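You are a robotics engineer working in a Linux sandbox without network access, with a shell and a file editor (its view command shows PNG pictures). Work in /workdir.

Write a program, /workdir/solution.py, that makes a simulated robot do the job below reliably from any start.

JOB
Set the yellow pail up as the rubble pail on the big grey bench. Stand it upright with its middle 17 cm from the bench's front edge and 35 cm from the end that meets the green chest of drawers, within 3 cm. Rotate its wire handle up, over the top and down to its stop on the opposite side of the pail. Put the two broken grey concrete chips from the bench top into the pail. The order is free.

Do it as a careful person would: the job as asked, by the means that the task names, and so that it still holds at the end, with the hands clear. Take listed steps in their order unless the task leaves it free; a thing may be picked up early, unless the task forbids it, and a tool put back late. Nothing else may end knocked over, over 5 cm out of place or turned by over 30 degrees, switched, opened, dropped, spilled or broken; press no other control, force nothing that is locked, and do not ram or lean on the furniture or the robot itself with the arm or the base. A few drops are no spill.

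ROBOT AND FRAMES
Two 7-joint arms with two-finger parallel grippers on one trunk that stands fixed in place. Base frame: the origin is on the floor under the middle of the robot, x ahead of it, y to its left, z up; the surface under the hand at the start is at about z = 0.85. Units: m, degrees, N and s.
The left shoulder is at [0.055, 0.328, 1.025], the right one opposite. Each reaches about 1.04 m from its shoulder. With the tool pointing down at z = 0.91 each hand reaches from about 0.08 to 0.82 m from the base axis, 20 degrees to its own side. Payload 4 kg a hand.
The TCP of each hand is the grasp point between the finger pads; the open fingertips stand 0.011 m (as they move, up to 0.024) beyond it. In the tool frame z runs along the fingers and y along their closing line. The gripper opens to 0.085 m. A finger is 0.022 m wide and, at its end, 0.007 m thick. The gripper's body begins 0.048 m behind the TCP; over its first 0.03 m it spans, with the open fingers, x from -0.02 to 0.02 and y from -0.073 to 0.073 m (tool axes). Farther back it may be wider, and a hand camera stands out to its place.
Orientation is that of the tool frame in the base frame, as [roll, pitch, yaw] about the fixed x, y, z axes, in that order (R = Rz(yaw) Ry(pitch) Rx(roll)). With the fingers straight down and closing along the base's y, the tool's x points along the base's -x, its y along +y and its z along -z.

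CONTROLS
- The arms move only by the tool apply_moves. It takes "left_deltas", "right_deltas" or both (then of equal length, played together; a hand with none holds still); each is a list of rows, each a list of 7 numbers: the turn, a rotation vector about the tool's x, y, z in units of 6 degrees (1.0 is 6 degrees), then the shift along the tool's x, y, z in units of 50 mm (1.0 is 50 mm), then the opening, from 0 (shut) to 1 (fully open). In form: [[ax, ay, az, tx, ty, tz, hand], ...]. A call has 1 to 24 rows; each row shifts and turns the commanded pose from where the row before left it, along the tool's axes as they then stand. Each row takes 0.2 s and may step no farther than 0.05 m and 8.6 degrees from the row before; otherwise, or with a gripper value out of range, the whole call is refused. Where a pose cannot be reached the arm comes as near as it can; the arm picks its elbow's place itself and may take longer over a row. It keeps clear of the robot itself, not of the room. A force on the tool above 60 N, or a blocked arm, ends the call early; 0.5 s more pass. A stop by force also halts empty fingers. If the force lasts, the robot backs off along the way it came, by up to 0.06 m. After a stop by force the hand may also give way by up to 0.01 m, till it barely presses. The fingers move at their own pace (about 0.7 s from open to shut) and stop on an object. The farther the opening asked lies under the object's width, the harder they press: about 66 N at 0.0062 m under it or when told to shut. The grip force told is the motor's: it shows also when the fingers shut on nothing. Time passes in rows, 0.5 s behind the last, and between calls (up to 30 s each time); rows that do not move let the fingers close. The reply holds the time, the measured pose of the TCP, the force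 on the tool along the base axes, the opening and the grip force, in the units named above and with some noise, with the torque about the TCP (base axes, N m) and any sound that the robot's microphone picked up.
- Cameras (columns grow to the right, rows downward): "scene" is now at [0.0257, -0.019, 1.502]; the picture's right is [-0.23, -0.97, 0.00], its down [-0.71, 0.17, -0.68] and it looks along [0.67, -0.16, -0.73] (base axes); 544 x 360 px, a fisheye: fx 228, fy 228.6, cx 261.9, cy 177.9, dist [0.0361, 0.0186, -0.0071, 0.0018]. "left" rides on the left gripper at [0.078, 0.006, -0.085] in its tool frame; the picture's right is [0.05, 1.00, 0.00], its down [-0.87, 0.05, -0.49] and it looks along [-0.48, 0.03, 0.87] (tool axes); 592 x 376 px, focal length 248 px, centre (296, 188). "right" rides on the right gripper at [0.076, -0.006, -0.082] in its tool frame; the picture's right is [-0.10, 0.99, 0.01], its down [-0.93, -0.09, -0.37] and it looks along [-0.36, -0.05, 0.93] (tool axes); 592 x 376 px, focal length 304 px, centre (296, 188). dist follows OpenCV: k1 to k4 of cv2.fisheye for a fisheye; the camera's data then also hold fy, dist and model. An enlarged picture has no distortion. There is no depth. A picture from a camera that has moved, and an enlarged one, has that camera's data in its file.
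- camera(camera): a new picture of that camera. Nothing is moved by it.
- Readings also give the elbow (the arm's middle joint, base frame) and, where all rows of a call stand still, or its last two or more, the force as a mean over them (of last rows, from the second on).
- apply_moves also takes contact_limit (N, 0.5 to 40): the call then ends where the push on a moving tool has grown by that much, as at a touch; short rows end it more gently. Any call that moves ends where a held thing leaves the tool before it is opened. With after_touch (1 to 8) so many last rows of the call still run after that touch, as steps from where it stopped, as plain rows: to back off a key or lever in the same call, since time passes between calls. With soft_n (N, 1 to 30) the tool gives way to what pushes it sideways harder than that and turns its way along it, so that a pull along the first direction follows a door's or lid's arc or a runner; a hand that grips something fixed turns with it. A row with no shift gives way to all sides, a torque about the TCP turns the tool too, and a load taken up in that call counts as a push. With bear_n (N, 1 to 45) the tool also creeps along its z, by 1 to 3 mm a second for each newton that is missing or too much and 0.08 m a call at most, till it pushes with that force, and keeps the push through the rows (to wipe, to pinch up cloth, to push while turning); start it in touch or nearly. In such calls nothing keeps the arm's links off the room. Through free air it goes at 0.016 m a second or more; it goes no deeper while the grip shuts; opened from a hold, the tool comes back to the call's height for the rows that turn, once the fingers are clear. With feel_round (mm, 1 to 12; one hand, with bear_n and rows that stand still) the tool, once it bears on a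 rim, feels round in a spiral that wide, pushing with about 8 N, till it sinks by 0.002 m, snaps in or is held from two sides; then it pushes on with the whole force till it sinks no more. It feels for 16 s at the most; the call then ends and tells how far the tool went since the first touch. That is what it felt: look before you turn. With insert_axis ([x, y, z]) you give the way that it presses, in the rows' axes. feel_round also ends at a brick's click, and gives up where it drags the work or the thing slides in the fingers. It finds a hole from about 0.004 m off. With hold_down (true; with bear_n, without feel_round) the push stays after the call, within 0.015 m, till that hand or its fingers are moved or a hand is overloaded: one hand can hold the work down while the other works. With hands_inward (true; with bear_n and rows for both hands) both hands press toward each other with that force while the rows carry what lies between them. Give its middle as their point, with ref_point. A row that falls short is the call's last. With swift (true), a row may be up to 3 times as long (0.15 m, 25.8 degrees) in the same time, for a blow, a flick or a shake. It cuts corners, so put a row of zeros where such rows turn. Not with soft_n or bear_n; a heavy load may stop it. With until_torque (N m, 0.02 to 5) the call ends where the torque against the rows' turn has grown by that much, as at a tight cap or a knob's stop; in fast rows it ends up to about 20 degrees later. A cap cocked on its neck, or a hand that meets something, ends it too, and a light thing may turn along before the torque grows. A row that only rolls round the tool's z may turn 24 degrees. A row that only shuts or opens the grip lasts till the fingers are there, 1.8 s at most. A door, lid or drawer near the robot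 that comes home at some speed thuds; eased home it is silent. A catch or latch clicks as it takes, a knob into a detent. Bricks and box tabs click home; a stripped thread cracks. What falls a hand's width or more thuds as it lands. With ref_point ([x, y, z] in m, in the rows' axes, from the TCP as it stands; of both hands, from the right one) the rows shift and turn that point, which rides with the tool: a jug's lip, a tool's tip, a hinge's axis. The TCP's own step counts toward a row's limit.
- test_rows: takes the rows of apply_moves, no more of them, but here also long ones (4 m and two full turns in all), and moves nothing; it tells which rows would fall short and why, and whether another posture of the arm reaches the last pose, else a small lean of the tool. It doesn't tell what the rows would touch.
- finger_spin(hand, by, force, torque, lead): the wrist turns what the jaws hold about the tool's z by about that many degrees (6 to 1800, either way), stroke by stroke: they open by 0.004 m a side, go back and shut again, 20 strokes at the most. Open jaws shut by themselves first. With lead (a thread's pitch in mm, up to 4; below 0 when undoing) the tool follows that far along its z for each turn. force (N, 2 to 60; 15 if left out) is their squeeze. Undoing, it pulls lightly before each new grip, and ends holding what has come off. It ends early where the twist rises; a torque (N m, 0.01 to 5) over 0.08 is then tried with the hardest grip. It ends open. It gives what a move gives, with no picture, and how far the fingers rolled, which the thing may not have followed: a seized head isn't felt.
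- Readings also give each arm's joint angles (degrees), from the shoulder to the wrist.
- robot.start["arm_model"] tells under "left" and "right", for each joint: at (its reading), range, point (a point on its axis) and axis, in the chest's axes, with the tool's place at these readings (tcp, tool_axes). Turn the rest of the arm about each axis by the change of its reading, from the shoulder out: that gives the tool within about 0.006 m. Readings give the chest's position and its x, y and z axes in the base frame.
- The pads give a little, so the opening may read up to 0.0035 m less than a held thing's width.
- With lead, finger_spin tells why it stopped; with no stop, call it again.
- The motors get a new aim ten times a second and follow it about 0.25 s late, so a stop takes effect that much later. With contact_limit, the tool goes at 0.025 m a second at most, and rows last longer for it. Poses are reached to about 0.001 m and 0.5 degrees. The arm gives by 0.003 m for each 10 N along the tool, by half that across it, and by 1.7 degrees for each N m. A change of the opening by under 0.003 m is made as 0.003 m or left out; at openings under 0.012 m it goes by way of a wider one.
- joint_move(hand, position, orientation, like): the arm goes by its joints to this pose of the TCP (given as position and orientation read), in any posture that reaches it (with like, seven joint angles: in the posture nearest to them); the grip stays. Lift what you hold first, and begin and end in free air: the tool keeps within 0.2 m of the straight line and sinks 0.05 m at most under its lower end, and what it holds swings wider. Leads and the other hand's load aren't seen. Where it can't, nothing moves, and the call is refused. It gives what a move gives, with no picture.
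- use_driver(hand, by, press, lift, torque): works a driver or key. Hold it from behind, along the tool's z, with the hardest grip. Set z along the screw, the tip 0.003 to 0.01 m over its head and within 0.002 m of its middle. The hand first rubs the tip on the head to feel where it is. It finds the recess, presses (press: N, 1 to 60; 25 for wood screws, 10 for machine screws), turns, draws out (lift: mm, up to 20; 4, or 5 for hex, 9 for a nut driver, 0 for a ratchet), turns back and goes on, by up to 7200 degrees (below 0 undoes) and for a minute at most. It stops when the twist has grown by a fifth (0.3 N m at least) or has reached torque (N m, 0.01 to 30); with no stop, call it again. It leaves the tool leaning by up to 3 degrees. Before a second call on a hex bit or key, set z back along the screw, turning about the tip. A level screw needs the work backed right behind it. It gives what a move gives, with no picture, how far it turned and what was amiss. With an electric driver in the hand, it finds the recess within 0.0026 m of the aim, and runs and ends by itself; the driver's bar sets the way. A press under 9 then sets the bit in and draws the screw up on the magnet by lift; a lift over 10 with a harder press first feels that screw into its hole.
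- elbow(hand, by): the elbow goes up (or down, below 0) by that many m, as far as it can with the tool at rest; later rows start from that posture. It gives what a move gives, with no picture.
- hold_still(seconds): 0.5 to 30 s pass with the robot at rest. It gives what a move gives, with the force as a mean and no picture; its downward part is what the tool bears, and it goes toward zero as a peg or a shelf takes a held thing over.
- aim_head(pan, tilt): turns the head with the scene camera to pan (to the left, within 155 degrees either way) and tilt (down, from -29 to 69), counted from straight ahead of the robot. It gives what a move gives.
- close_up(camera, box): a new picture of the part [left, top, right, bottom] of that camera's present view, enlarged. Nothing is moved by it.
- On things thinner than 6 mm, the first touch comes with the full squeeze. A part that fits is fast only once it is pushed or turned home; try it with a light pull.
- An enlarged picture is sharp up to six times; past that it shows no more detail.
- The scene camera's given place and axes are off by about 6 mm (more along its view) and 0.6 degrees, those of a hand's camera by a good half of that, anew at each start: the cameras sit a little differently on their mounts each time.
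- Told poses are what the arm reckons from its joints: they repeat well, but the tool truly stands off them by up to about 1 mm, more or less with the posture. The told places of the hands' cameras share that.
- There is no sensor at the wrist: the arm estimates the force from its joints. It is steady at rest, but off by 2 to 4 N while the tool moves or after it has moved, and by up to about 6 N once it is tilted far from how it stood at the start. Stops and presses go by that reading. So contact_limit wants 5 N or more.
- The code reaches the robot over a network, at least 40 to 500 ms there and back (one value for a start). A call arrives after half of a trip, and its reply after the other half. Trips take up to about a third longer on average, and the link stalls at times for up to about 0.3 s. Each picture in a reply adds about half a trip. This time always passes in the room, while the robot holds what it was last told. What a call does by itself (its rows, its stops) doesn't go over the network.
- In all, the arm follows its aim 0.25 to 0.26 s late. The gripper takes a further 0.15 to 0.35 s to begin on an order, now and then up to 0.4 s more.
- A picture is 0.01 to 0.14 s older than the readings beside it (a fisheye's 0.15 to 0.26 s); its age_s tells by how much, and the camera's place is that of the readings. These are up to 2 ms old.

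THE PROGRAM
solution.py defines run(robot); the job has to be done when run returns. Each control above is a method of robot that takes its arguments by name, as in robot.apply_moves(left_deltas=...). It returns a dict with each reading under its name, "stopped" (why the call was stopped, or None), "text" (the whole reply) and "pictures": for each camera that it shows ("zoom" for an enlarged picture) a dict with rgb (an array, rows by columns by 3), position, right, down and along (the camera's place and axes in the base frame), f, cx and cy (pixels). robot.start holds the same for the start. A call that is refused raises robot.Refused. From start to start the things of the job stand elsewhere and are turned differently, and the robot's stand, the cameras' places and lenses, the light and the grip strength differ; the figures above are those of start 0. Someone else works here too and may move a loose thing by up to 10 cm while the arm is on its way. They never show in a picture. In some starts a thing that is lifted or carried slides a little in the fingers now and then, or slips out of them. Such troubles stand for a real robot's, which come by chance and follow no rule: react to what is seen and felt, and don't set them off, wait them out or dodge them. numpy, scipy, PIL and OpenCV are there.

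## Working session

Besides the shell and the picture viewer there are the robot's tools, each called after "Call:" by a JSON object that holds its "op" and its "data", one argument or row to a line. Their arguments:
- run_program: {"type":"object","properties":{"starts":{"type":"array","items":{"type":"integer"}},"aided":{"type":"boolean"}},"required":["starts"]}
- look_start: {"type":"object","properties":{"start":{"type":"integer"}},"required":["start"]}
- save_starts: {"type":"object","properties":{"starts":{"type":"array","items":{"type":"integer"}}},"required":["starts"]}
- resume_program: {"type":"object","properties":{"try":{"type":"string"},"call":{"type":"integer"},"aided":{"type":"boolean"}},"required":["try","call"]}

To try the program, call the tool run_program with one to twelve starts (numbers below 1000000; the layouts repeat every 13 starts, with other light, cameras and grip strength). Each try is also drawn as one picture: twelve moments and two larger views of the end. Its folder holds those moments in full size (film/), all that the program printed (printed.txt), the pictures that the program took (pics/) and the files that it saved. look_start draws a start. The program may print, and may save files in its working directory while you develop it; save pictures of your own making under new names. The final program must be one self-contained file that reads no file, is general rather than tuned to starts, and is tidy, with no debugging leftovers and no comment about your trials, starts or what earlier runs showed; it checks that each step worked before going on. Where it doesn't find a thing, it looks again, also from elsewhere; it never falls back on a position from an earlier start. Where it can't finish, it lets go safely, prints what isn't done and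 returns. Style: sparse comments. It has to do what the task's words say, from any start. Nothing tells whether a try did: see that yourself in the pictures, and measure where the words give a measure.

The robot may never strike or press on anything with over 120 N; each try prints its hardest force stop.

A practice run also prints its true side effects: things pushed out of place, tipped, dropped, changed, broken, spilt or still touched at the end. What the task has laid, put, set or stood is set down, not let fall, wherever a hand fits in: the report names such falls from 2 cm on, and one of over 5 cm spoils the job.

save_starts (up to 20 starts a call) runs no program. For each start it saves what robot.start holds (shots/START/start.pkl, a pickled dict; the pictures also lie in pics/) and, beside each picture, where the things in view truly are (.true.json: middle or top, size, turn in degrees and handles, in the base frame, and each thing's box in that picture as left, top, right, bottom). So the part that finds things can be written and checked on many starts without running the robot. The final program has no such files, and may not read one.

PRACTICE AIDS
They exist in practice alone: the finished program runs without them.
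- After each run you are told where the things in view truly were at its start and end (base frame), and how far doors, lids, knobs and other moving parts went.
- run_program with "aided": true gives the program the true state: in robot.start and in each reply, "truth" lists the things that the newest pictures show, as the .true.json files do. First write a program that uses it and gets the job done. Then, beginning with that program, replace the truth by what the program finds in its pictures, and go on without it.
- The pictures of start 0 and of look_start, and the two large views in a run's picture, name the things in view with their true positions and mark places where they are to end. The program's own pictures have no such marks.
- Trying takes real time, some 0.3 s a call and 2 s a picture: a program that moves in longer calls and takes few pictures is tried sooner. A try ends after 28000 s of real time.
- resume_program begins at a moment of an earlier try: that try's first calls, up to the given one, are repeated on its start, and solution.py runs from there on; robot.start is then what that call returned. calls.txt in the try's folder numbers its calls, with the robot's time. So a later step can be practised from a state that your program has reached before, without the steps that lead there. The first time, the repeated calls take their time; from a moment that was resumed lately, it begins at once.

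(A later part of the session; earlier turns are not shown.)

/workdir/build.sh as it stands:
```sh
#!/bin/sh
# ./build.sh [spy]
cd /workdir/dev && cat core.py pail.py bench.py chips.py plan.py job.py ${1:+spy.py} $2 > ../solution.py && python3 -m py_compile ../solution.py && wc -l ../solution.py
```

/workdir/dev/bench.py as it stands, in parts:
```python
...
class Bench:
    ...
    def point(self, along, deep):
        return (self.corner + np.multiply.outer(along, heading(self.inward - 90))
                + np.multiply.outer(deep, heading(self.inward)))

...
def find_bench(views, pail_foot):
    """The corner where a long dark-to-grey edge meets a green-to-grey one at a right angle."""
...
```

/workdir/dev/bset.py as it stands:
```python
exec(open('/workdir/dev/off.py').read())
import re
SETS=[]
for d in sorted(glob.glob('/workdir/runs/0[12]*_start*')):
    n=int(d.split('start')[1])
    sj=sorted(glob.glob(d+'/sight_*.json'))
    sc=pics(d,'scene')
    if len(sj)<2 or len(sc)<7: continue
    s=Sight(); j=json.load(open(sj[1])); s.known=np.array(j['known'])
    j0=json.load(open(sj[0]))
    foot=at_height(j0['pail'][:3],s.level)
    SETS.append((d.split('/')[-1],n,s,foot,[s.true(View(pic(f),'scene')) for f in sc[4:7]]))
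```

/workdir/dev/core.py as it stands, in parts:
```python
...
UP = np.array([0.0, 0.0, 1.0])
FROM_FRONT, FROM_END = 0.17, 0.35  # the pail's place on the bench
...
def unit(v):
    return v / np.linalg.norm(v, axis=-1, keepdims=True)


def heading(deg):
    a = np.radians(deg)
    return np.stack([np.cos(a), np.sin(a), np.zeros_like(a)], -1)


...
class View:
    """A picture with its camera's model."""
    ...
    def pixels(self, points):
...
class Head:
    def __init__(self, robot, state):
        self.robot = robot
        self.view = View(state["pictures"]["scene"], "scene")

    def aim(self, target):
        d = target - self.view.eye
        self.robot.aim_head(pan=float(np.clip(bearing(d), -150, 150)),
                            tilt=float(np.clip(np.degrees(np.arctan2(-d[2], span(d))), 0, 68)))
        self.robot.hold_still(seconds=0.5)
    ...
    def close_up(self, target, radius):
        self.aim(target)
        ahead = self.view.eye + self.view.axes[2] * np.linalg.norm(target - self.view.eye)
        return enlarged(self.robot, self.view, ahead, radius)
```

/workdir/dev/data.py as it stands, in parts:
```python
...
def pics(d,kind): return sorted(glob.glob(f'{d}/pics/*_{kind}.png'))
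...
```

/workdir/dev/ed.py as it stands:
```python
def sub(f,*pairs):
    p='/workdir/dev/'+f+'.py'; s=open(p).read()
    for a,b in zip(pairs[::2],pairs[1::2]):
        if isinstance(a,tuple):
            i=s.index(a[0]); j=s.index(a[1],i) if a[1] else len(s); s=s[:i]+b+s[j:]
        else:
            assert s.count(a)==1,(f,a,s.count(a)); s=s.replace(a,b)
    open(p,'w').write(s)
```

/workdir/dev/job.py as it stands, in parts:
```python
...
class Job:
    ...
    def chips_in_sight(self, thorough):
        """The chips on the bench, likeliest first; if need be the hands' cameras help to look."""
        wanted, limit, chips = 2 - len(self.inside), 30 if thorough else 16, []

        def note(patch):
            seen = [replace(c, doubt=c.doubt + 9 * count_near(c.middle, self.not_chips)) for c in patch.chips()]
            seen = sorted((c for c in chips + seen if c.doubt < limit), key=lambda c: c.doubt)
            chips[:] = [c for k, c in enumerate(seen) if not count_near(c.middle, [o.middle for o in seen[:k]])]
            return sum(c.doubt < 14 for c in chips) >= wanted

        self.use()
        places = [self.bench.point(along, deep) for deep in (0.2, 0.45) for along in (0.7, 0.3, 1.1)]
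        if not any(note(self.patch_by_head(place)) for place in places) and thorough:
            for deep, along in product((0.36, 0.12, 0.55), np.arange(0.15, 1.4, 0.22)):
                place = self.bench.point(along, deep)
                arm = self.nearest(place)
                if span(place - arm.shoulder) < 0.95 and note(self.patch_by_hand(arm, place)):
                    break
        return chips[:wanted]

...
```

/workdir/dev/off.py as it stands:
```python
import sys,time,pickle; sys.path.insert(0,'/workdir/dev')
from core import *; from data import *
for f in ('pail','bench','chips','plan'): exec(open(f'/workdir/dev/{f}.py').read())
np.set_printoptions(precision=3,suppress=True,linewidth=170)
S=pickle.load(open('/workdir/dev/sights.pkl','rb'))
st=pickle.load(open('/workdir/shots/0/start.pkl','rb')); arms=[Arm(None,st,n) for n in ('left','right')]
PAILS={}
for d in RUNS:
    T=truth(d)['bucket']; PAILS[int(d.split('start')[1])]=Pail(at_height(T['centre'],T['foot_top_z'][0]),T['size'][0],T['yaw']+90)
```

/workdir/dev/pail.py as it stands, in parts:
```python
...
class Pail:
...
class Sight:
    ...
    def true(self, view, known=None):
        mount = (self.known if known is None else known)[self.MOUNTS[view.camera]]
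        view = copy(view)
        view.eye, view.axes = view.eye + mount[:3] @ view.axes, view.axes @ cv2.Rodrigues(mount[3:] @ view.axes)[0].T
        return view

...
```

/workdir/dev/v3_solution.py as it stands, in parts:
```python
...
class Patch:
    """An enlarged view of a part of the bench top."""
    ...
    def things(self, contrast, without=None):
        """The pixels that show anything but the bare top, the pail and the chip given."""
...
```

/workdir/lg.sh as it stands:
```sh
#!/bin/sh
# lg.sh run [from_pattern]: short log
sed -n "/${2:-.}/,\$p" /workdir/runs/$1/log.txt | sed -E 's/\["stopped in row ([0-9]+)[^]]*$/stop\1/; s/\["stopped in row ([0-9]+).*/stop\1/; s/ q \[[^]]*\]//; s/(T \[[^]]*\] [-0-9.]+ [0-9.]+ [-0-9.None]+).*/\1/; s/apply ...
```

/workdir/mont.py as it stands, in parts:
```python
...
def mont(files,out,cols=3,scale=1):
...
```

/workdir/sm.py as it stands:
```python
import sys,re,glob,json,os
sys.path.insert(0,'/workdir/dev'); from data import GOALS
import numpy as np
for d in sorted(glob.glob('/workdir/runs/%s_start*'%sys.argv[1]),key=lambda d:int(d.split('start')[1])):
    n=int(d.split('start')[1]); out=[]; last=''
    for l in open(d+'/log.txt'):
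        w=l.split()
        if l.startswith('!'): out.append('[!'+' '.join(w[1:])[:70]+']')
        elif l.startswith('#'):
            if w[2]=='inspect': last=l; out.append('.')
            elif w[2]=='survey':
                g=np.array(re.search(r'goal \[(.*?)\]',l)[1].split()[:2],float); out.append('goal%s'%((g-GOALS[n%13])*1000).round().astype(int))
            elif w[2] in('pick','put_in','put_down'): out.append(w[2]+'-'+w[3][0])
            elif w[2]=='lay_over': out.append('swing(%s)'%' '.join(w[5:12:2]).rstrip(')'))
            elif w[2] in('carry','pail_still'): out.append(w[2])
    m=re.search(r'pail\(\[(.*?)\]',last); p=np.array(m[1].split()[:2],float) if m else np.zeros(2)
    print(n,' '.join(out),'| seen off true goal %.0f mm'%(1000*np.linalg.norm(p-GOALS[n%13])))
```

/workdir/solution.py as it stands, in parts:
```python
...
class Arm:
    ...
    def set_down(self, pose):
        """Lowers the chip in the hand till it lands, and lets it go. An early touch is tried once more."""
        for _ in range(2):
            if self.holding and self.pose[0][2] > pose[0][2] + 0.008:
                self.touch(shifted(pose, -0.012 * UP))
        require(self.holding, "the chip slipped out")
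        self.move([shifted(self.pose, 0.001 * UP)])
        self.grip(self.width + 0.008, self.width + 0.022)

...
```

```bash
cd /workdir && export OMP_NUM_THREADS=1 && python3 - <<'EOF'
exec(open('/workdir/dev/ed.py').read())
sub('core','''        self.view = View(state["pictures"]["scene"], "scene")

    def aim(self, target):
        d = target - self.view.eye
''','''        self.view = View(state["pictures"]["scene"], "scene")
        self.neck = self.view.eye - 0.1 * self.view.axes[2]

    def aim(self, target):
        d = target - self.neck
''','ahead = self.view.eye + self.view.axes[2] * np.linalg.norm(target - self.view.eye)','ahead = self.neck + self.view.axes[2] * np.linalg.norm(target - self.neck)')
sub('job','for deep in (0.2, 0.45) for along in (0.7, 0.3, 1.1)]','for deep in (0.16, 0.48) for along in (0.7, 0.42, 1.05, 0.14)]')
EOF
cat > /tmp/c3.py <<'EOF'
exec(open('/workdir/dev/off.py').read())
neck=np.array([-.04,0,1.57])
for n in (0,1,5,8,10):
    b=Bench(np.r_[GOALS[n],.85],INWARD[n]); b=Bench(b.point(-FROM_END,-FROM_FRONT),b.inward)
    al,de=np.meshgrid(np.arange(.02,1.4,.02),np.arange(.02,.7,.04)); P=b.point(al,de); cov=np.zeros(al.shape,int)
    for deep in (.16,.48):
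        for along in (0.7, 0.42, 1.05, 0.14):
            t=b.point(along,deep); z=unit(t-neck); eye=neck+.1*z; x=unit(np.cross(z,UP)); y=np.cross(z,x)
            c=(P-eye)@np.array([x,y,z]).T; k=.22/np.linalg.norm(t-eye)
            cov+=(abs(c[...,:2]).max(-1)<k*c[...,2]-.035)
    print(n,(cov>0).mean())
    if n in (5,8): print('\n'.join(''.join(str(v) if v else '.' for v in r) for r in cov[::-1]))
EOF
python3 /tmp/c3.py
```

```text
0 0.947996589940324
1 0.9462915601023018
5 0.9531116794543905
111111112222221111111111122222111111111111111121111111111111111111111
111111111222221111111111122222111111111111111221111111111111111111111
11111111122222211111111112222211111111111111221111111121111111111111.
111122221122222111111111122222111111111111122111111112222211111111...
1222222221122222111111111224432111111111111221111111222222221111.....
222222222212222212222222233443222222221111221111112222222222221......
22222222333233333222222223344322222222222332221112222222222221111....
2222223333323333322222222344422222222222332222223322222222221111111..
222222233333233333222222234442222222222233222223322222222211111111111
122222223333323332222222234442222222222221222233222222222111111111111
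111222222333222222222222223222222222222211112232222222211111111111111
111122221122222111111111112222111111111111122211122221111111111111111
11111111112222221111111112222211111111111122211111111111111111111111.
11111111111222222111111112222211111111111222111111111111111111111....
111111111111222222111111122222111111111222211111111111111111111......
111111111111122222111111122222111111111112111111111111111111.........
.1111111111112211111111112222211111111111..111111111111111...........
8 0.9505541346973572
111111112222211111111111122222111111111111111121111111111111111111111
111111111222221111111111122222111111111111111211111111111111111111111
1111111112222221111111111222221111111111111122111111112111111111111..
111122211122222111111111122222111111111111122111111112222111111111...
1222222211122222111111111334431111111111111211111112222222221111.....
222222222112222212222222234443222222221111221111112222222222221......
2222222233223333322222222344432222222222233222211222222222222111.....
2222223333322333322222222344432222222222232222223222222222221111111..
222222233333233333222222234443222222222233222223222222222211111111111
112222223333323332222222234443222222222221222232222222222111111111111
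111222222333222222222222223232222222222221112232222222211111111111111
111122221222222111111111112221111111111111122211122222111111111111111
1111111111222222111111111222221111111111112221111111111111111111111..
11111111111222222111111112222211111111111222111111111111111111111....
111111111111222222111111122222111111111122211111111111111111111......
111111111111122222111111122222111111111112111111111111111111.........
.1111111111111211111111112222211111111111..111111111111111...........
10 0.9437340153452686
```

```bash
cd /workdir && sed -i 's/(0.7, 0.42, 1.05, 0.14)/(0.7, 0.42, 1.0, 0.14)/' dev/job.py && ./build.sh spy
```

```text
1278 ../solution.py
```

Call:
{"op": "run_program", "data": {
  "starts": [200,201,202,203,204,205,206,207,208,209,210,211]
}}

```text
start 200: the program ran to its end; ended at 478 s after 216 calls; force stops 0; side effects: none; picture: runs/023_start200/film.png
truly, at the start (base frame, m): bucket middle [0.546, -0.221, 0.989], turned 84.0 degrees; concrete chip middle [0.745, -0.058, 0.866], turned -21.0 degrees; concrete chip middle [0.558, 0.007, 0.865], turned 66.0 degrees; probe thermometer middle [0.473, -0.635, 0.863], turned -117.0 degrees; rebound hammer middle [0.713, 0.392, 0.88], turned -40.0 degrees
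truly, at the end (base frame, m): bucket middle [0.542, 0.243, 0.989], turned 178.0 degrees; main bench top [0.817, -0.338, 0.853], turned -86.0 degrees; second bucket handle middle [0.538, 0.107, 1.096], turned to -93.0 degrees (shut 93.0, open -93.0); concrete chip middle [0.534, 0.266, 0.87], turned -121.0 degrees; concrete chip middle [0.551, 0.218, 0.869], turned 129.0 degrees
truly, parts that move: second bucket handle turns from 93 (shut) to -93 (open) degrees: 93 at the start, -93 to 93 on the way, -93 at the end; rebound hammer plunger slides from 0 (shut) to 60 (open) mm: -0 at the start, -0 to -0 on the way, -0 at the end; ultrasonic pulse tester sliding probe slides from 0 (shut) to 46 (open) mm: 0 at the start, 0 to 0 on the way, 0 at the end; bench scale tare button slides from 0 (shut) to 2 (open) mm: -0 at the start, -0 to -0 on the way, -0 at the end; cube height gauge jaw slides from 0 (shut) to 80 (open) mm: 0.3 at the start, 0.3 to 0.3 on the way, 0.3 at the end; ultrasonic pulse tester pulse button slides from 0 (shut) to 4 (open) mm: -0 at the start, -0 to -0 on the way, -0 at the end
Trouble: the fingers missed the chip
The pail stands in its place, with its handle laid over and both chips in it.

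start 201: the program ran to its end; ended at 429 s after 165 calls; force stops 0; side effects: none; picture: runs/023_start201/film.png
truly, at the start (base frame, m): bucket middle [0.637, -0.221, 0.982], turned -178.0 degrees; second bucket handle middle [0.632, -0.085, 1.09], turned to 93.0 degrees (shut 93.0, open -93.0); concrete chip middle [0.831, 0.077, 0.858], turned -48.0 degrees; concrete chip middle [0.63, -0.01, 0.857], turned 8.0 degrees; probe thermometer middle [0.541, -0.592, 0.855], turned -103.0 degrees
truly, at the end (base frame, m): bucket middle [0.623, 0.295, 0.982], turned -179.0 degrees; main bench top [0.898, -0.295, 0.845], turned -87.0 degrees; second bucket handle middle [0.625, 0.159, 1.09], turned to -93.0 degrees (shut 93.0, open -93.0); concrete chip middle [0.615, 0.371, 0.862], turned -125.0 degrees; concrete chip middle [0.606, 0.296, 0.862], turned -117.0 degrees
truly, parts that move: second bucket handle turns from 93 (shut) to -93 (open) degrees: 93 at the start, -93 to 93 on the way, -93 at the end; rebound hammer plunger slides from 0 (shut) to 60 (open) mm: -0 at the start, -0 to -0 on the way, -0 at the end; ultrasonic pulse tester sliding probe slides from 0 (shut) to 46 (open) mm: 0 at the start, 0 to 0 on the way, 0 at the end; bench scale tare button slides from 0 (shut) to 2 (open) mm: -0 at the start, -0 to -0 on the way, -0 at the end; cube height gauge jaw slides from 0 (shut) to 80 (open) mm: 0.3 at the start, 0.3 to 0.3 on the way, 0.3 at the end
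The pail stands in its place, with its handle laid over and both chips in it.

start 202: the program ran to its end; ended at 502 s after 194 calls; force stops 0; side effects: none; picture: runs/023_start202/film.png
truly, at the start (base frame, m): bucket middle [0.573, -0.268, 0.986], turned 88.0 degrees; concrete chip middle [0.806, -0.114, 0.859], turned -176.0 degrees; concrete chip middle [0.487, -0.079, 0.858], turned 94.0 degrees; probe thermometer middle [0.406, -0.666, 0.856], turned -131.0 degrees
truly, at the end (base frame, m): bucket middle [0.564, 0.205, 0.986], turned 176.0 degrees; main bench top [0.79, -0.396, 0.846], turned -91.0 degrees; second bucket handle middle [0.554, 0.065, 1.098], turned to -93.0 degrees (shut 93.0, open -93.0); concrete chip middle [0.559, 0.246, 0.863], turned 161.0 degrees; concrete chip middle [0.567, 0.187, 0.863], turned 118.0 degrees
truly, parts that move: second bucket handle turns from 93 (shut) to -93 (open) degrees: 93 at the start, -93 to 93 on the way, -93 at the end; rebound hammer plunger slides from 0 (shut) to 60 (open) mm: -0 at the start, -0 to -0 on the way, -0 at the end; ultrasonic pulse tester sliding probe slides from 0 (shut) to 46 (open) mm: 0 at the start, 0 to 0 on the way, 0 at the end; bench scale tare button slides from 0 (shut) to 2 (open) mm: -0 at the start, -0 to -0 on the way, -0 at the end; cube height gauge jaw slides from 0 (shut) to 80 (open) mm: 0.3 at the start, 0.3 to 0.3 on the way, 0.3 at the end; ultrasonic pulse tester pulse button slides from 0 (shut) to 4 (open) mm: -0 at the start, -0 to -0 on the way, -0 at the end
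The pail stands in its place, with its handle laid over and both chips in it.

start 203: the program ran to its end; ended at 421 s after 183 calls; force stops 0; side effects: none; picture: runs/023_start203/film.png
truly, at the start (base frame, m): bucket middle [0.599, 0.176, 0.979], turned 109.0 degrees; concrete chip middle [0.504, 0.431, 0.857], turned -32.0 degrees; concrete chip middle [0.305, 0.307, 0.857], turned 28.0 degrees; mould oil pot middle [0.615, 0.567, 0.867], turned -59.0 degrees
truly, at the end (base frame, m): bucket middle [0.288, 0.556, 0.979], turned 179.0 degrees; main bench top [0.851, 0.245, 0.844], turned -50.0 degrees; second bucket handle middle [0.285, 0.421, 1.086], turned to -93.0 degrees (shut 93.0, open -93.0); concrete chip middle [0.277, 0.538, 0.861], turned 46.0 degrees; concrete chip middle [0.28, 0.578, 0.861], turned 29.0 degrees; rebound hammer middle [0.334, 0.829, 0.871], turned -26.0 degrees
truly, parts that move: cube height gauge jaw slides from 0 (shut) to 80 (open) mm: 0.3 at the start, 0.3 to 0.3 on the way, 0.3 at the end; second bucket handle turns from 93 (shut) to -93 (open) degrees: 93 at the start, -93 to 93 on the way, -93 at the end; rebound hammer plunger slides from 0 (shut) to 60 (open) mm: -0 at the start, -0 to -0 on the way, -0 at the end; ultrasonic pulse tester sliding probe slides from 0 (shut) to 46 (open) mm: 0 at the start, 0 to 0 on the way, 0 at the end
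Trouble: the handle did not come all the way
The pail stands in its place, with its handle laid over and both chips in it.

start 204: the program ran to its end; ended at 415 s after 171 calls; force stops 0; side effects: none; picture: runs/023_start204/film.png
truly, at the start (base frame, m): bucket middle [0.586, -0.307, 0.967], turned -79.0 degrees; main bench top [0.849, -0.326, 0.842], turned -89.0 degrees; second bucket handle middle [0.464, -0.332, 1.066], turned to 93.0 degrees (shut 93.0, open -93.0); concrete chip middle [0.762, -0.004, 0.855], turned 79.0 degrees; concrete chip middle [0.641, -0.079, 0.854], turned -42.0 degrees; probe thermometer middle [0.53, -0.673, 0.852], turned -82.0 degrees
truly, at the end (base frame, m): bucket middle [0.597, 0.268, 0.967], turned -1.0 degrees; main bench top [0.849, -0.326, 0.842], turned -89.0 degrees; second bucket handle middle [0.599, 0.393, 1.066], turned to -93.0 degrees (shut 93.0, open -93.0); concrete chip middle [0.636, 0.295, 0.859], turned -149.0 degrees; concrete chip middle [0.594, 0.251, 0.858], turned -77.0 degrees
truly, parts that move: second bucket handle turns from 93 (shut) to -93 (open) degrees: 93 at the start, -93 to 93 on the way, -93 at the end; rebound hammer plunger slides from 0 (shut) to 60 (open) mm: -0 at the start, -0 to -0 on the way, -0 at the end; ultrasonic pulse tester sliding probe slides from 0 (shut) to 46 (open) mm: 0 at the start, 0 to 0 on the way, 0 at the end; bench scale tare button slides from 0 (shut) to 2 (open) mm: -0 at the start, -0 to -0 on the way, -0 at the end; cube height gauge jaw slides from 0 (shut) to 80 (open) mm: 0.3 at the start, 0.3 to 0.3 on the way, 0.3 at the end
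The pail stands in its place, with its handle laid over and both chips in it.

start 205: the program ran to its end; ended at 444 s after 172 calls; force stops 0; side effects: none; picture: runs/023_start205/film.png
truly, at the start (base frame, m): bucket middle [0.714, -0.25, 0.969], turned 97.0 degrees; concrete chip middle [0.634, -0.033, 0.859], turned -83.0 degrees; concrete chip middle [0.488, 0.087, 0.858], turned 92.0 degrees; probe thermometer middle [0.515, -0.688, 0.856], turned -112.0 degrees
truly, at the end (base frame, m): bucket middle [0.619, 0.268, 0.969], turned 173.0 degrees; main bench top [0.863, -0.332, 0.846], turned -90.0 degrees; second bucket handle middle [0.604, 0.146, 1.067], turned to -93.0 degrees (shut 93.0, open -93.0); concrete chip middle [0.685, 0.274, 0.863], turned -18.0 degrees; concrete chip middle [0.628, 0.254, 0.862], turned -148.0 degrees
truly, parts that move: second bucket handle turns from 93 (shut) to -93 (open) degrees: 93 at the start, -93 to 93 on the way, -93 at the end; rebound hammer plunger slides from 0 (shut) to 60 (open) mm: -0 at the start, -0 to -0 on the way, -0 at the end; ultrasonic pulse tester sliding probe slides from 0 (shut) to 46 (open) mm: 0 at the start, 0 to 0 on the way, 0 at the end; bench scale tare button slides from 0 (shut) to 2 (open) mm: -0 at the start, -0 to -0 on the way, -0 at the end
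The pail stands in its place, with its handle laid over and both chips in it.

start 206: the program ran to its end; ended at 478 s after 182 calls; force stops 0; side effects: none; picture: runs/023_start206/film.png
truly, at the start (base frame, m): bucket middle [0.582, -0.282, 0.991], turned -156.0 degrees; second bucket handle middle [0.526, -0.153, 1.104], turned to 93.0 degrees (shut 93.0, open -93.0); concrete chip middle [0.633, -0.085, 0.862], turned -23.0 degrees; rebound hammer plunger middle [0.633, 0.389, 0.876], slid to -0.0 (shut 0.0, open 0.06); probe thermometer middle [0.477, -0.661, 0.861], turned -113.0 degrees
truly, at the end (base frame, m): bucket middle [0.552, 0.249, 0.991], turned 177.0 degrees; main bench top [0.834, -0.327, 0.851], turned -86.0 degrees; second bucket handle middle [0.544, 0.108, 1.104], turned to -93.0 degrees (shut 93.0, open -93.0); concrete chip middle [0.543, 0.198, 0.867], turned -58.0 degrees; concrete chip middle [0.536, 0.258, 0.866], turned -180.0 degrees
truly, parts that move: second bucket handle turns from 93 (shut) to -93 (open) degrees: 93 at the start, -93 to 93 on the way, -93 at the end; rebound hammer plunger slides from 0 (shut) to 60 (open) mm: -0 at the start, -0 to -0 on the way, -0 at the end; ultrasonic pulse tester sliding probe slides from 0 (shut) to 46 (open) mm: 0 at the start, 0 to 0 on the way, 0 at the end; bench scale tare button slides from 0 (shut) to 2 (open) mm: -0 at the start, -0 to -0 on the way, -0 at the end; cube height gauge jaw slides from 0 (shut) to 80 (open) mm: 0.3 at the start, 0.3 to 0.3 on the way, 0.3 at the end; ultrasonic pulse tester pulse button slides from 0 (shut) to 4 (open) mm: -0 at the start, -0 to -0 on the way, -0 at the end
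The pail stands in its place, with its handle laid over and both chips in it.

start 207: the program ran to its end; ended at 404 s after 165 calls; force stops 0; side effects: none; picture: runs/023_start207/film.png
truly, at the start (base frame, m): bucket middle [0.525, -0.439, 0.979], turned 166.0 degrees; main bench top [0.822, -0.403, 0.84], turned -91.0 degrees; second bucket handle middle [0.559, -0.304, 1.09], turned to 93.0 degrees (shut 93.0, open -93.0); concrete chip middle [0.67, -0.013, 0.853], turned 20.0 degrees; concrete chip middle [0.609, 0.006, 0.852], turned -52.0 degrees; probe thermometer middle [0.465, -0.715, 0.85], turned -91.0 degrees
truly, at the end (base frame, m): bucket middle [0.603, 0.199, 0.979], turned 172.0 degrees; main bench top [0.822, -0.403, 0.84], turned -91.0 degrees; second bucket handle middle [0.585, 0.061, 1.09], turned to -93.0 degrees (shut 93.0, open -93.0); concrete chip middle [0.616, 0.179, 0.857], turned 121.0 degrees; concrete chip middle [0.579, 0.205, 0.856], turned -9.0 degrees
truly, parts that move: second bucket handle turns from 93 (shut) to -93 (open) degrees: 93 at the start, -93 to 93 on the way, -93 at the end; rebound hammer plunger slides from 0 (shut) to 60 (open) mm: -0 at the start, -0 to -0 on the way, -0 at the end; ultrasonic pulse tester sliding probe slides from 0 (shut) to 46 (open) mm: 0 at the start, 0 to 0 on the way, 0 at the end; bench scale tare button slides from 0 (shut) to 2 (open) mm: -0 at the start, -0 to -0 on the way, -0 at the end
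The pail stands in its place, with its handle laid over and both chips in it.

start 208: the program ran to its end; ended at 465 s after 169 calls; force stops 0; side effects: none; picture: runs/023_start208/film.png
truly, at the start (base frame, m): bucket middle [0.5, -0.403, 0.986], turned -12.0 degrees; second bucket handle middle [0.473, -0.537, 1.094], turned to 93.0 degrees (shut 93.0, open -93.0); concrete chip middle [0.659, -0.113, 0.862], turned 96.0 degrees; concrete chip middle [0.619, -0.217, 0.862], turned -10.0 degrees; probe thermometer middle [0.397, -0.705, 0.86], turned -107.0 degrees
truly, at the end (base frame, m): bucket middle [0.571, 0.177, 0.986], turned -6.0 degrees; main bench top [0.771, -0.445, 0.85], turned -96.0 degrees; second bucket handle middle [0.586, 0.312, 1.094], turned to -93.0 degrees (shut 93.0, open -93.0); concrete chip middle [0.55, 0.177, 0.866], turned -10.0 degrees; concrete chip middle [0.584, 0.195, 0.866], turned -166.0 degrees
truly, parts that move: second bucket handle turns from 93 (shut) to -93 (open) degrees: 93 at the start, -93 to 93 on the way, -93 at the end; rebound hammer plunger slides from 0 (shut) to 60 (open) mm: -0 at the start, -0 to -0 on the way, -0 at the end; ultrasonic pulse tester sliding probe slides from 0 (shut) to 46 (open) mm: 0 at the start, 0 to 0 on the way, 0 at the end; bench scale tare button slides from 0 (shut) to 2 (open) mm: -0 at the start, -0 to -0 on the way, -0 at the end; cube height gauge jaw slides from 0 (shut) to 80 (open) mm: 0.3 at the start, 0.3 to 0.3 on the way, 0.3 at the end
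The pail stands in its place, with its handle laid over and both chips in it.

start 209: the program ran to its end; ended at 435 s after 184 calls; force stops 0; side effects: none; picture: runs/023_start209/film.png
truly, at the start (base frame, m): bucket middle [0.649, -0.175, 0.981], turned -15.0 degrees; second bucket handle middle [0.615, -0.303, 1.087], turned to 93.0 degrees (shut 93.0, open -93.0); concrete chip middle [0.829, 0.058, 0.862], turned -108.0 degrees; concrete chip middle [0.674, -0.006, 0.861], turned 11.0 degrees; probe thermometer middle [0.513, -0.592, 0.858], turned -141.0 degrees; rebound hammer plunger middle [0.697, 0.362, 0.874], slid to -0.0 (shut 0.0, open 0.06)
truly, at the end (base frame, m): bucket middle [0.565, 0.315, 0.981], turned 7.0 degrees; main bench top [0.865, -0.263, 0.848], turned -85.0 degrees; second bucket handle middle [0.548, 0.447, 1.087], turned to -93.0 degrees (shut 93.0, open -93.0); concrete chip middle [0.564, 0.367, 0.866], turned 125.0 degrees; concrete chip middle [0.551, 0.309, 0.865], turned -86.0 degrees
truly, parts that move: second bucket handle turns from 93 (shut) to -93 (open) degrees: 93 at the start, -93 to 93 on the way, -93 at the end; rebound hammer plunger slides from 0 (shut) to 60 (open) mm: -0 at the start, -0 to -0 on the way, -0 at the end; ultrasonic pulse tester sliding probe slides from 0 (shut) to 46 (open) mm: 0 at the start, 0 to 0 on the way, 0 at the end; bench scale tare button slides from 0 (shut) to 2 (open) mm: -0 at the start, -0 to -0 on the way, -0 at the end; cube height gauge jaw slides from 0 (shut) to 80 (open) mm: 0.3 at the start, 0.3 to 0.3 on the way, 0.3 at the end; ultrasonic pulse tester pulse button slides from 0 (shut) to 4 (open) mm: -0 at the start, -0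 to -0 on the way, -0 at the end
The pail stands in its place, with its handle laid over and both chips in it.

start 210: the program ran to its end; ended at 534 s after 219 calls; force stops 0; side effects: none; picture: runs/023_start210/film.png
truly, at the start (base frame, m): bucket middle [0.501, -0.317, 0.987], turned 176.0 degrees; second bucket handle middle [0.511, -0.176, 1.1], turned to 93.0 degrees (shut 93.0, open -93.0); concrete chip middle [0.661, -0.131, 0.857], turned 178.0 degrees; rebound hammer plunger middle [0.681, 0.352, 0.871], slid to -0.0 (shut 0.0, open 0.06); probe thermometer middle [0.381, -0.728, 0.856], turned -123.0 degrees
truly, at the end (base frame, m): bucket middle [0.587, 0.217, 0.987], turned 174.0 degrees; main bench top [0.779, -0.389, 0.846], turned -94.0 degrees; second bucket handle middle [0.573, 0.076, 1.1], turned to -93.0 degrees (shut 93.0, open -93.0); concrete chip middle [0.593, 0.192, 0.862], turned 95.0 degrees; concrete chip middle [0.561, 0.219, 0.861], turned 177.0 degrees
truly, parts that move: second bucket handle turns from 93 (shut) to -93 (open) degrees: 93 at the start, -93 to 93 on the way, -93 at the end; rebound hammer plunger slides from 0 (shut) to 60 (open) mm: -0 at the start, -0 to -0 on the way, -0 at the end; ultrasonic pulse tester sliding probe slides from 0 (shut) to 46 (open) mm: 0 at the start, 0 to 0 on the way, 0 at the end; bench scale tare button slides from 0 (shut) to 2 (open) mm: -0 at the start, -0 to -0 on the way, -0 at the end; cube height gauge jaw slides from 0 (shut) to 80 (open) mm: 0.3 at the start, 0.3 to 0.3 on the way, 0.3 at the end
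The pail stands in its place, with its handle laid over and both chips in it.

start 211: the program ran to its end; ended at 437 s after 171 calls; force stops 0; side effects: none; picture: runs/023_start211/film.png
truly, at the start (base frame, m): bucket middle [0.613, -0.282, 0.986], turned -177.0 degrees; second bucket handle middle [0.606, -0.144, 1.097], turned to 93.0 degrees (shut 93.0, open -93.0); concrete chip middle [0.876, -0.112, 0.861], turned -153.0 degrees; concrete chip middle [0.543, 0.062, 0.86], turned -123.0 degrees; rebound hammer plunger middle [0.726, 0.316, 0.873], slid to -0.0 (shut 0.0, open 0.06)
truly, at the end (base frame, m): bucket middle [0.61, 0.251, 0.986], turned 174.0 degrees; main bench top [0.905, -0.317, 0.848], turned -86.0 degrees; second bucket handle middle [0.596, 0.113, 1.097], turned to -93.0 degrees (shut 93.0, open -93.0); concrete chip middle [0.617, 0.227, 0.865], turned -47.0 degrees; concrete chip middle [0.583, 0.261, 0.864], turned -125.0 degrees
truly, parts that move: second bucket handle turns from 93 (shut) to -93 (open) degrees: 93 at the start, -93 to 93 on the way, -93 at the end; rebound hammer plunger slides from 0 (shut) to 60 (open) mm: -0 at the start, -0 to 1 on the way, -0 at the end; ultrasonic pulse tester sliding probe slides from 0 (shut) to 46 (open) mm: 0 at the start, 0 to 0 on the way, 0 at the end; cube height gauge jaw slides from 0 (shut) to 80 (open) mm: 0.3 at the start, 0.3 to 0.3 on the way, 0.3 at the end
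The pail stands in its place, with its handle laid over and both chips in it.
```

```bash
cd /workdir && cp solution.py dev/v4_solution.py; python3 sm.py 023; ./lg.sh 023_start208 | grep '^[#!]' | cut -c1-130; ./lg.sh 023_start203 | grep -B14 -A12 '^!' | cut -c1-150
```

```text
200 . goal[-1 -1] pick-r put_in-r . [!94 pick the fingers missed the chip] . carry . pick-l put_in-l . swing(44 0.0044 10 90) . | seen off true goal 7 mm
201 . goal[-3 -1] pick-r put_in-r . pick-r put_in-r . carry . swing(48 0.0045 19 91) . | seen off true goal 6 mm
202 . goal[-1 -4] pick-r put_in-r . . carry . pick-r put_in-r . swing(44 0.0046 10 86) . | seen off true goal 5 mm
203 . goal[-1  1] pick-l put_in-l . pick-l put_in-l . carry . [!150 lay_over the handle did not come all the way] . carry . | seen off true goal 13 mm
204 . goal[ 0 -4] pick-r put_in-r . pick-r put_in-r . carry . swing(44 0.0056 16 -93) . | seen off true goal 3 mm
205 . goal[-2 -2] pick-r put_in-r . pick-r put_in-r . carry . swing(40 0.0040 17 83) . | seen off true goal 5 mm
206 . goal[-4  1] pick-r put_in-r . . carry . pick-l put_in-l . swing(44 0.0046 11 87) . | seen off true goal 7 mm
207 . goal[2 4] pick-r put_in-r . pick-r put_in-r . carry . swing(40 0.0046 11 82) . | seen off true goal 11 mm
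208 . goal[-2  1] pick-r put_in-r . pick-r put_in-r . carry . swing(44 0.0045 9 -96) . | seen off true goal 21 mm
209 . goal[-1 -1] pick-r put_in-r . . carry . pick-l put_in-l . swing(48 0.0043 15 -83) . | seen off true goal 9 mm
210 . goal[ 0 -1] pick-r put_in-r . carry . pick-r put_in-r . swing(40 0.0046 10 84) . | seen off true goal 12 mm
211 . goal[-4  0] pick-r put_in-r . carry . pick-l put_in-l . swing(44 0.0046 15 85) . | seen off true goal 21 mm
# 22 inspect pail([ 0.5007 -0.4032  0.851 ] s0.2872 yaw-11.3) side 180 in [] 
# 39 feel_level -> 0.8492
# 39 survey goal [0.5898 0.1783 0.8493] -5.5 pail([ 0.5007 -0.4032  0.8493] s0.2879 yaw-11.3)
# 44 chips_in_sight False -> [chip([ 0.618 -0.213] d2.0 l171 o0.012) chip([ 0.65 -0.11] d3.4 l95 o0.013)]
# 48 look_closely right chip([ 0.65 -0.11] d3.4 l95 o0.013) -> [chip([ 0.661 -0.114] d10.2 l99 o0.008) ]
# 56 pick right spin 95 tilt 0 roll 0
# 65 put_in right -> None
# 72 inspect pail([ 0.5005 -0.4031  0.8493] s0.2884 yaw-11.2) side 180 in [[-0.026  0.002]] off 0.5882
# 75 chips_in_sight False -> [chip([ 0.616 -0.215] d2.5 l160 o0.010)]
# 79 look_closely right chip([ 0.616 -0.215] d2.5 l160 o0.010) -> [chip([ 0.622 -0.218] d7.3 l155 o0.004) ]
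# 87 pick right spin 26 tilt -10 roll -0
# 97 put_in right -> None
# 104 inspect pail([ 0.5004 -0.403   0.8493] s0.2885 yaw-11.2) side 180 in [[-0.024  0.003] [0.012 0.015]] off 0.5882
# 110 choose_place [] -> [[0.5778 0.1783 0.8493] 0.0160]
# 124 carry right [[[ 0.3993 -0.3145  1.0969] ] [[ 0.408  -0.243   1.0969] ] [[ 0.4166 -0.1715  1.0969] ] [[ 0.4253 -0.1     1.096
# 139 inspect pail([0.5773 0.1782 0.8496] s0.2894 yaw-5.7) side 180 in [[-0.022 -0.001] [0.013 0.017]] off 0.0125
# 161 lay_over swing(left lean 44 bite 0.0045 ease 9 side -96) -> None
# 169 inspect pail([0.5708 0.1764 0.8496] s0.2894 yaw-5.2) side 0 in [[-0.023 -0.001] [0.012 0.017]] off 0.0191
# end cpu 20
  131 321.2 l [0.6103 0.3806 1.2224] F [0.2 2.6 2.6] w 0.0381  
  132 322.0 l [0.6099 0.3821 1.2259] F [0.2 2.3 2.3] w 0.0381  
  135 cu scene
  136 330.8 l [0.6096 0.3817 1.0864] F [1.7 2.7 1.1] w 0.0381  
  139 cu scene
  140 335.6 l [0.6057 0.3418 1.0872] F [0.4 4.3 1.4] w 0.0381  
  143 cu scene
  144 340.0 l [0.6058 0.3418 1.0871] F [0.4 4.1 1.2] w 0.0207  
  145 343.4 l [0.6052 0.3339 1.1478] F [1.4 3.1 -0.5] w 0.0207  
  146 camera left
  147 347.1 l [0.5886 0.1722 1.2652] F [-0.3 2.4 -0.7] w 0.0204  
  148 350.9 l [0.5713 0.0121 1.1473] F [0.1 1.9 -0.9] w 0.0105 ['stopped in row 14 (left hand): the held thing left the tool; the commanded pose is no
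  149 352.6 l [0.5714 0.0121 1.1474] F [0.2 3.1 -0.7] w 0.0384  
  150 356.1 l [0.5683 -0.0268 1.2261] F [0.6 3.6 -0.3] w 0.0384  
! 150 lay_over the handle did not come all the way
  151 359.5 l [0.5179 0.1944 1.3166] F [1.0 1.9 -0.5] w 0.0852  
  152 camera left
  153 365.3 l [0.1612 0.7185 1.2339] F [0.1 0.6 -0.6] w 0.0852  
  154 366.5 l [0.0801 0.72 1.2245] F [-1.0 1.1 -1.3] w 0.0852  
  157 cu scene
# 157 inspect pail([0.6024 0.1822 0.8437] s0.2877 yaw174.1) side 0 in [[-0.014 -0.018] [-0.007  0.022]] off 0.4883
  160 cu scene
  163 cu scene
# 163 choose_place [] -> [[0.2782 0.5474 0.8436] 0.0160]
  164 382.4 l [0.5042 0.3028 1.1837] F [0.0 1.6 0.6] w 0.0603  
  167 cu scene
  168 390.6 l [0.5178 0.285 1.0886] F [0.0 1.7 0.9] w 0.0603  
```

```bash
cd /workdir && cat > wd.py <<'EOF'
import sys,glob,re
for d in sorted(glob.glob('/workdir/runs/%s_start*'%sys.argv[1])):
    ws=[];size=0
    for l in open(d+'/log.txt'):
        m=re.search(r' w (\S+)',l)
        if 'close_up' in l: ws=[]
        elif m: ws.append(float(m[1])*1000)
        if ' inspect ' in l and l[0]=='#': size=float(re.search(r' s(0\.\d+)',l)[1])
        if 'lay_over' in l: print(d[-12:],'full %.1f'%(73.2*size),' '.join('%.1f'%w for w in ws[:-2]),l[l.index('lay_over')+8:].strip()[:50])
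EOF
python3 wd.py '02[123]'; ls runs/023_start208/pics | grep png | tr '\n' ' '
```

```text
021_start117 full 21.1 21.2 21.2 21.2 21.2 21.2 swing(left lean 40 bite 0.0045 ease 9 side -98) ->
021_start118 full 20.5 20.8 20.8 20.8 20.8 20.8 swing(left lean 52 bite 0.0043 ease 14 side -79) -
021_start119 full 21.9 22.0 22.0 22.0 22.0 22.0 swing(left lean 40 bite 0.0046 ease 10 side 84) ->
021_start121 full 19.6 19.5 19.5 19.5 19.2 18.7 swing(left lean 44 bite 0.0041 ease 16 side -93) -
021_start122 full 21.0 21.2 20.9 20.9 20.9 20.5 swing(left lean 44 bite 0.0044 ease 9 side 90) -> 
021_start124 full 21.7 22.1 22.1 21.6 21.3 21.3 swing(left lean 44 bite 0.0046 ease 10 side 87) ->
021_start125 full 20.9 20.8 20.8 20.4 20.0 20.0 swing(left lean 44 bite 0.0044 ease 11 side 85) ->
022_start133 full 21.3 21.5 21.5 21.5 21.5 21.5 swing(left lean 48 bite 0.0045 ease 15 side 92) ->
022_start138 full 20.8 21.2 20.8 20.8 20.4 20.4 swing(left lean 44 bite 0.0044 ease 11 side 84) ->
022_start140 full 19.1 19.2 19.2 19.2 19.2 19.2 swing(left lean 40 bite 0.0040 ease 17 side 83) ->
022_start141 full 21.8 22.1 22.1 22.1 22.1 22.1 swing(left lean 44 bite 0.0046 ease 10 side 87) ->
022_start146 full 21.6 21.2 21.2 21.2 20.8 20.8 swing(left lean 48 bite 0.0046 ease 15 side 92) ->
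023_start200 full 20.9 21.2 21.2 20.8 20.8 20.8 swing(left lean 44 bite 0.0044 ease 10 side 90) ->
023_start201 full 21.3 21.2 21.2 21.2 20.4 20.4 swing(left lean 48 bite 0.0045 ease 19 side 91) ->
023_start202 full 21.6 22.1 22.1 22.1 22.1 22.1 swing(left lean 44 bite 0.0046 ease 10 side 86) ->
023_start203 full 21.1 20.7 20.7 20.4 10.5 the handle did not come all the way
023_start204 full 19.3 19.7 19.2 18.4 28.4 28.4 19.2 19.2 18.9 swing(left lean 44 bite 0.0056 ease 16 side -93) -
023_start205 full 19.1 19.1 19.1 19.1 18.7 18.7 swing(left lean 40 bite 0.0040 ease 17 side 83) ->
023_start206 full 21.9 21.9 21.9 21.9 21.6 21.6 swing(left lean 44 bite 0.0046 ease 11 side 87) ->
023_start207 full 21.6 21.7 21.7 21.3 20.6 20.6 swing(left lean 40 bite 0.0046 ease 11 side 82) ->
023_start208 full 21.2 21.1 21.1 21.1 20.8 20.5 swing(left lean 44 bite 0.0045 ease 9 side -96) ->
023_start209 full 20.4 20.4 20.4 20.8 20.8 20.4 swing(left lean 48 bite 0.0043 ease 15 side -83) -
023_start210 full 21.9 22.1 22.1 22.1 21.5 21.5 swing(left lean 40 bite 0.0046 ease 10 side 84) ->
023_start211 full 21.6 21.6 21.6 21.1 20.5 20.5 swing(left lean 44 bite 0.0046 ease 15 side 85) ->
000_left.png 000_right.png 000_scene.png 009_scene.png 012_scene.png 015_scene.png 018_right.png 022_right.png 027_zoom.png 031_scene.png 034_scene.png 037_scene.png 040_zoom.png 055_zoom.png 059_right.png 060_zoom.png 066_zoom.png 075_zoom.png 084_right.png 090_zoom.png 093_zoom.png 097_right.png 098_zoom.png 103_zoom.png 113_zoom.png 122_right.png 127_zoom.png 131_zoom.png 134_zoom.png 139_zoom.png 143_zoom.png 157_left.png 160_left.png 167_zoom.png 174_zoom.png 178_zoom.png 182_zoom.png 186_left.png 194_left.png 200_zoom.png 
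```

```bash
cd /workdir && export OMP_NUM_THREADS=1 && grep -h choose_place runs/023_start*/log.txt | sed 's/.*->//' | paste - <(grep -h survey runs/023_start*/log.txt | cut -c1-45) ; cat > /tmp/o.py <<'EOF'
exec(open('/workdir/dev/bset.py').read())
ims=[]
for name,n,s,foot,views in SETS:
    if n not in (208,211,209): continue
    b=find_bench(views,foot); g=b.point(FROM_END,FROM_FRONT)
    f=pics('/workdir/runs/'+name,'zoom')[1]
    v=s.true(View(pic(f),'scene')); p=Patch(v,b,Pail(foot,s.size,0))
    im=v.rgb[...,::-1].copy(); im[p.things(.42)]//=2; im[p.things(.42),2]=255
    cv2.polylines(im,[v.pixels(g+.385*s.size*heading(np.arange(0.,360,5))+.027*UP).astype(np.int32)],True,(0,255,0))
    ims.append(im)
sys.path.insert(0,'/workdir'); from mont import mont
mont(ims,'/workdir/v/b3.png',3,.8)
EOF
python3 /tmp/o.py
```

```text
 [[0.5335 0.2422 0.8528] 0.0160]	# 42 survey goal [0.5335 0.2422 0.8528] 4.25 
 [[0.6236 0.291  0.8442] 0.0160]	# 42 survey goal [0.6236 0.291  0.8442] 3.0 p
 [[0.5626 0.2058 0.8453] 0.0160]	# 42 survey goal [0.5626 0.2058 0.8453] -1.25
 [[0.2782 0.5474 0.8436] 0.0160]	# 41 survey goal [0.2782 0.5474 0.8436] 40.25
 [[0.2782 0.5474 0.8436] 0.0160]	# 41 survey goal [0.5986 0.2659 0.8424] 0.75 
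 [[0.5986 0.2659 0.8424] 0.0160]	# 43 survey goal [0.622  0.266  0.8457] 0.0 p
 [[0.622  0.266  0.8457] 0.0160]	# 41 survey goal [0.5486 0.2554 0.8503] 4.25 
 [[0.5446 0.2554 0.8503] 0.0160]	# 39 survey goal [0.5946 0.2051 0.8396] -1.25
 [[0.5946 0.2051 0.8396] 0.0160]	# 39 survey goal [0.5898 0.1783 0.8493] -5.5 
 [[0.5778 0.1783 0.8493] 0.0160]	# 41 survey goal [0.5729 0.3131 0.8482] 5.0 p
 [[0.5616 0.309  0.8482] 0.0160]	# 43 survey goal [0.5767 0.2232 0.845 ] -3.5 
 [[0.5767 0.2232 0.845 ] 0.0160]	# 42 survey goal [0.621  0.266  0.8472] 4.0 p
 [[0.6097 0.2619 0.8472] 0.0160]	
```

View /workdir/v/b3.png

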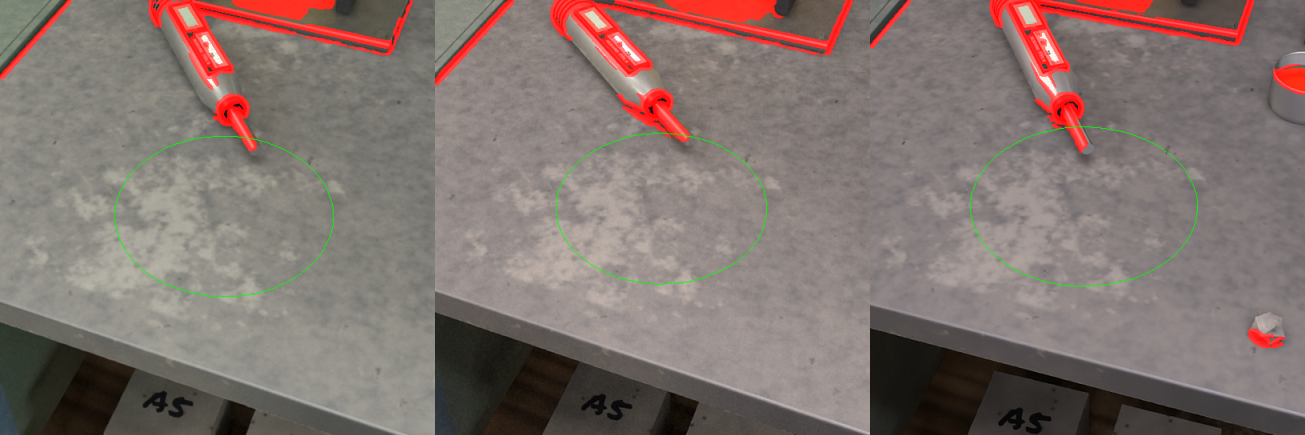

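```bash
cd /workdir && python3 - <<'EOF'
exec(open('/workdir/dev/ed.py').read())
sub('job','''        for _ in range(2):
            if arm.width < firm - 0.0005:  # the round grip has crept toward the fingertips
''','''        for loss in (0.0002, 0.0006):
            if arm.width < firm - loss:  # the round grip has crept toward the fingertips
''')
EOF
./build.sh spy; awk 'length>120{print FILENAME": "FNR": "length}' dev/{core,pail,bench,chips,plan,job}.py; python3 -m pyflakes solution.py 2>&1 | head
```

```text
1278 ../solution.py
dev/core.py: 158: 123
dev/pail.py: 75: 122
dev/plan.py: 53: 124
dev/plan.py: 110: 121
dev/plan.py: 134: 125
dev/plan.py: 139: 128
python3.13: No module named pyflakes
```

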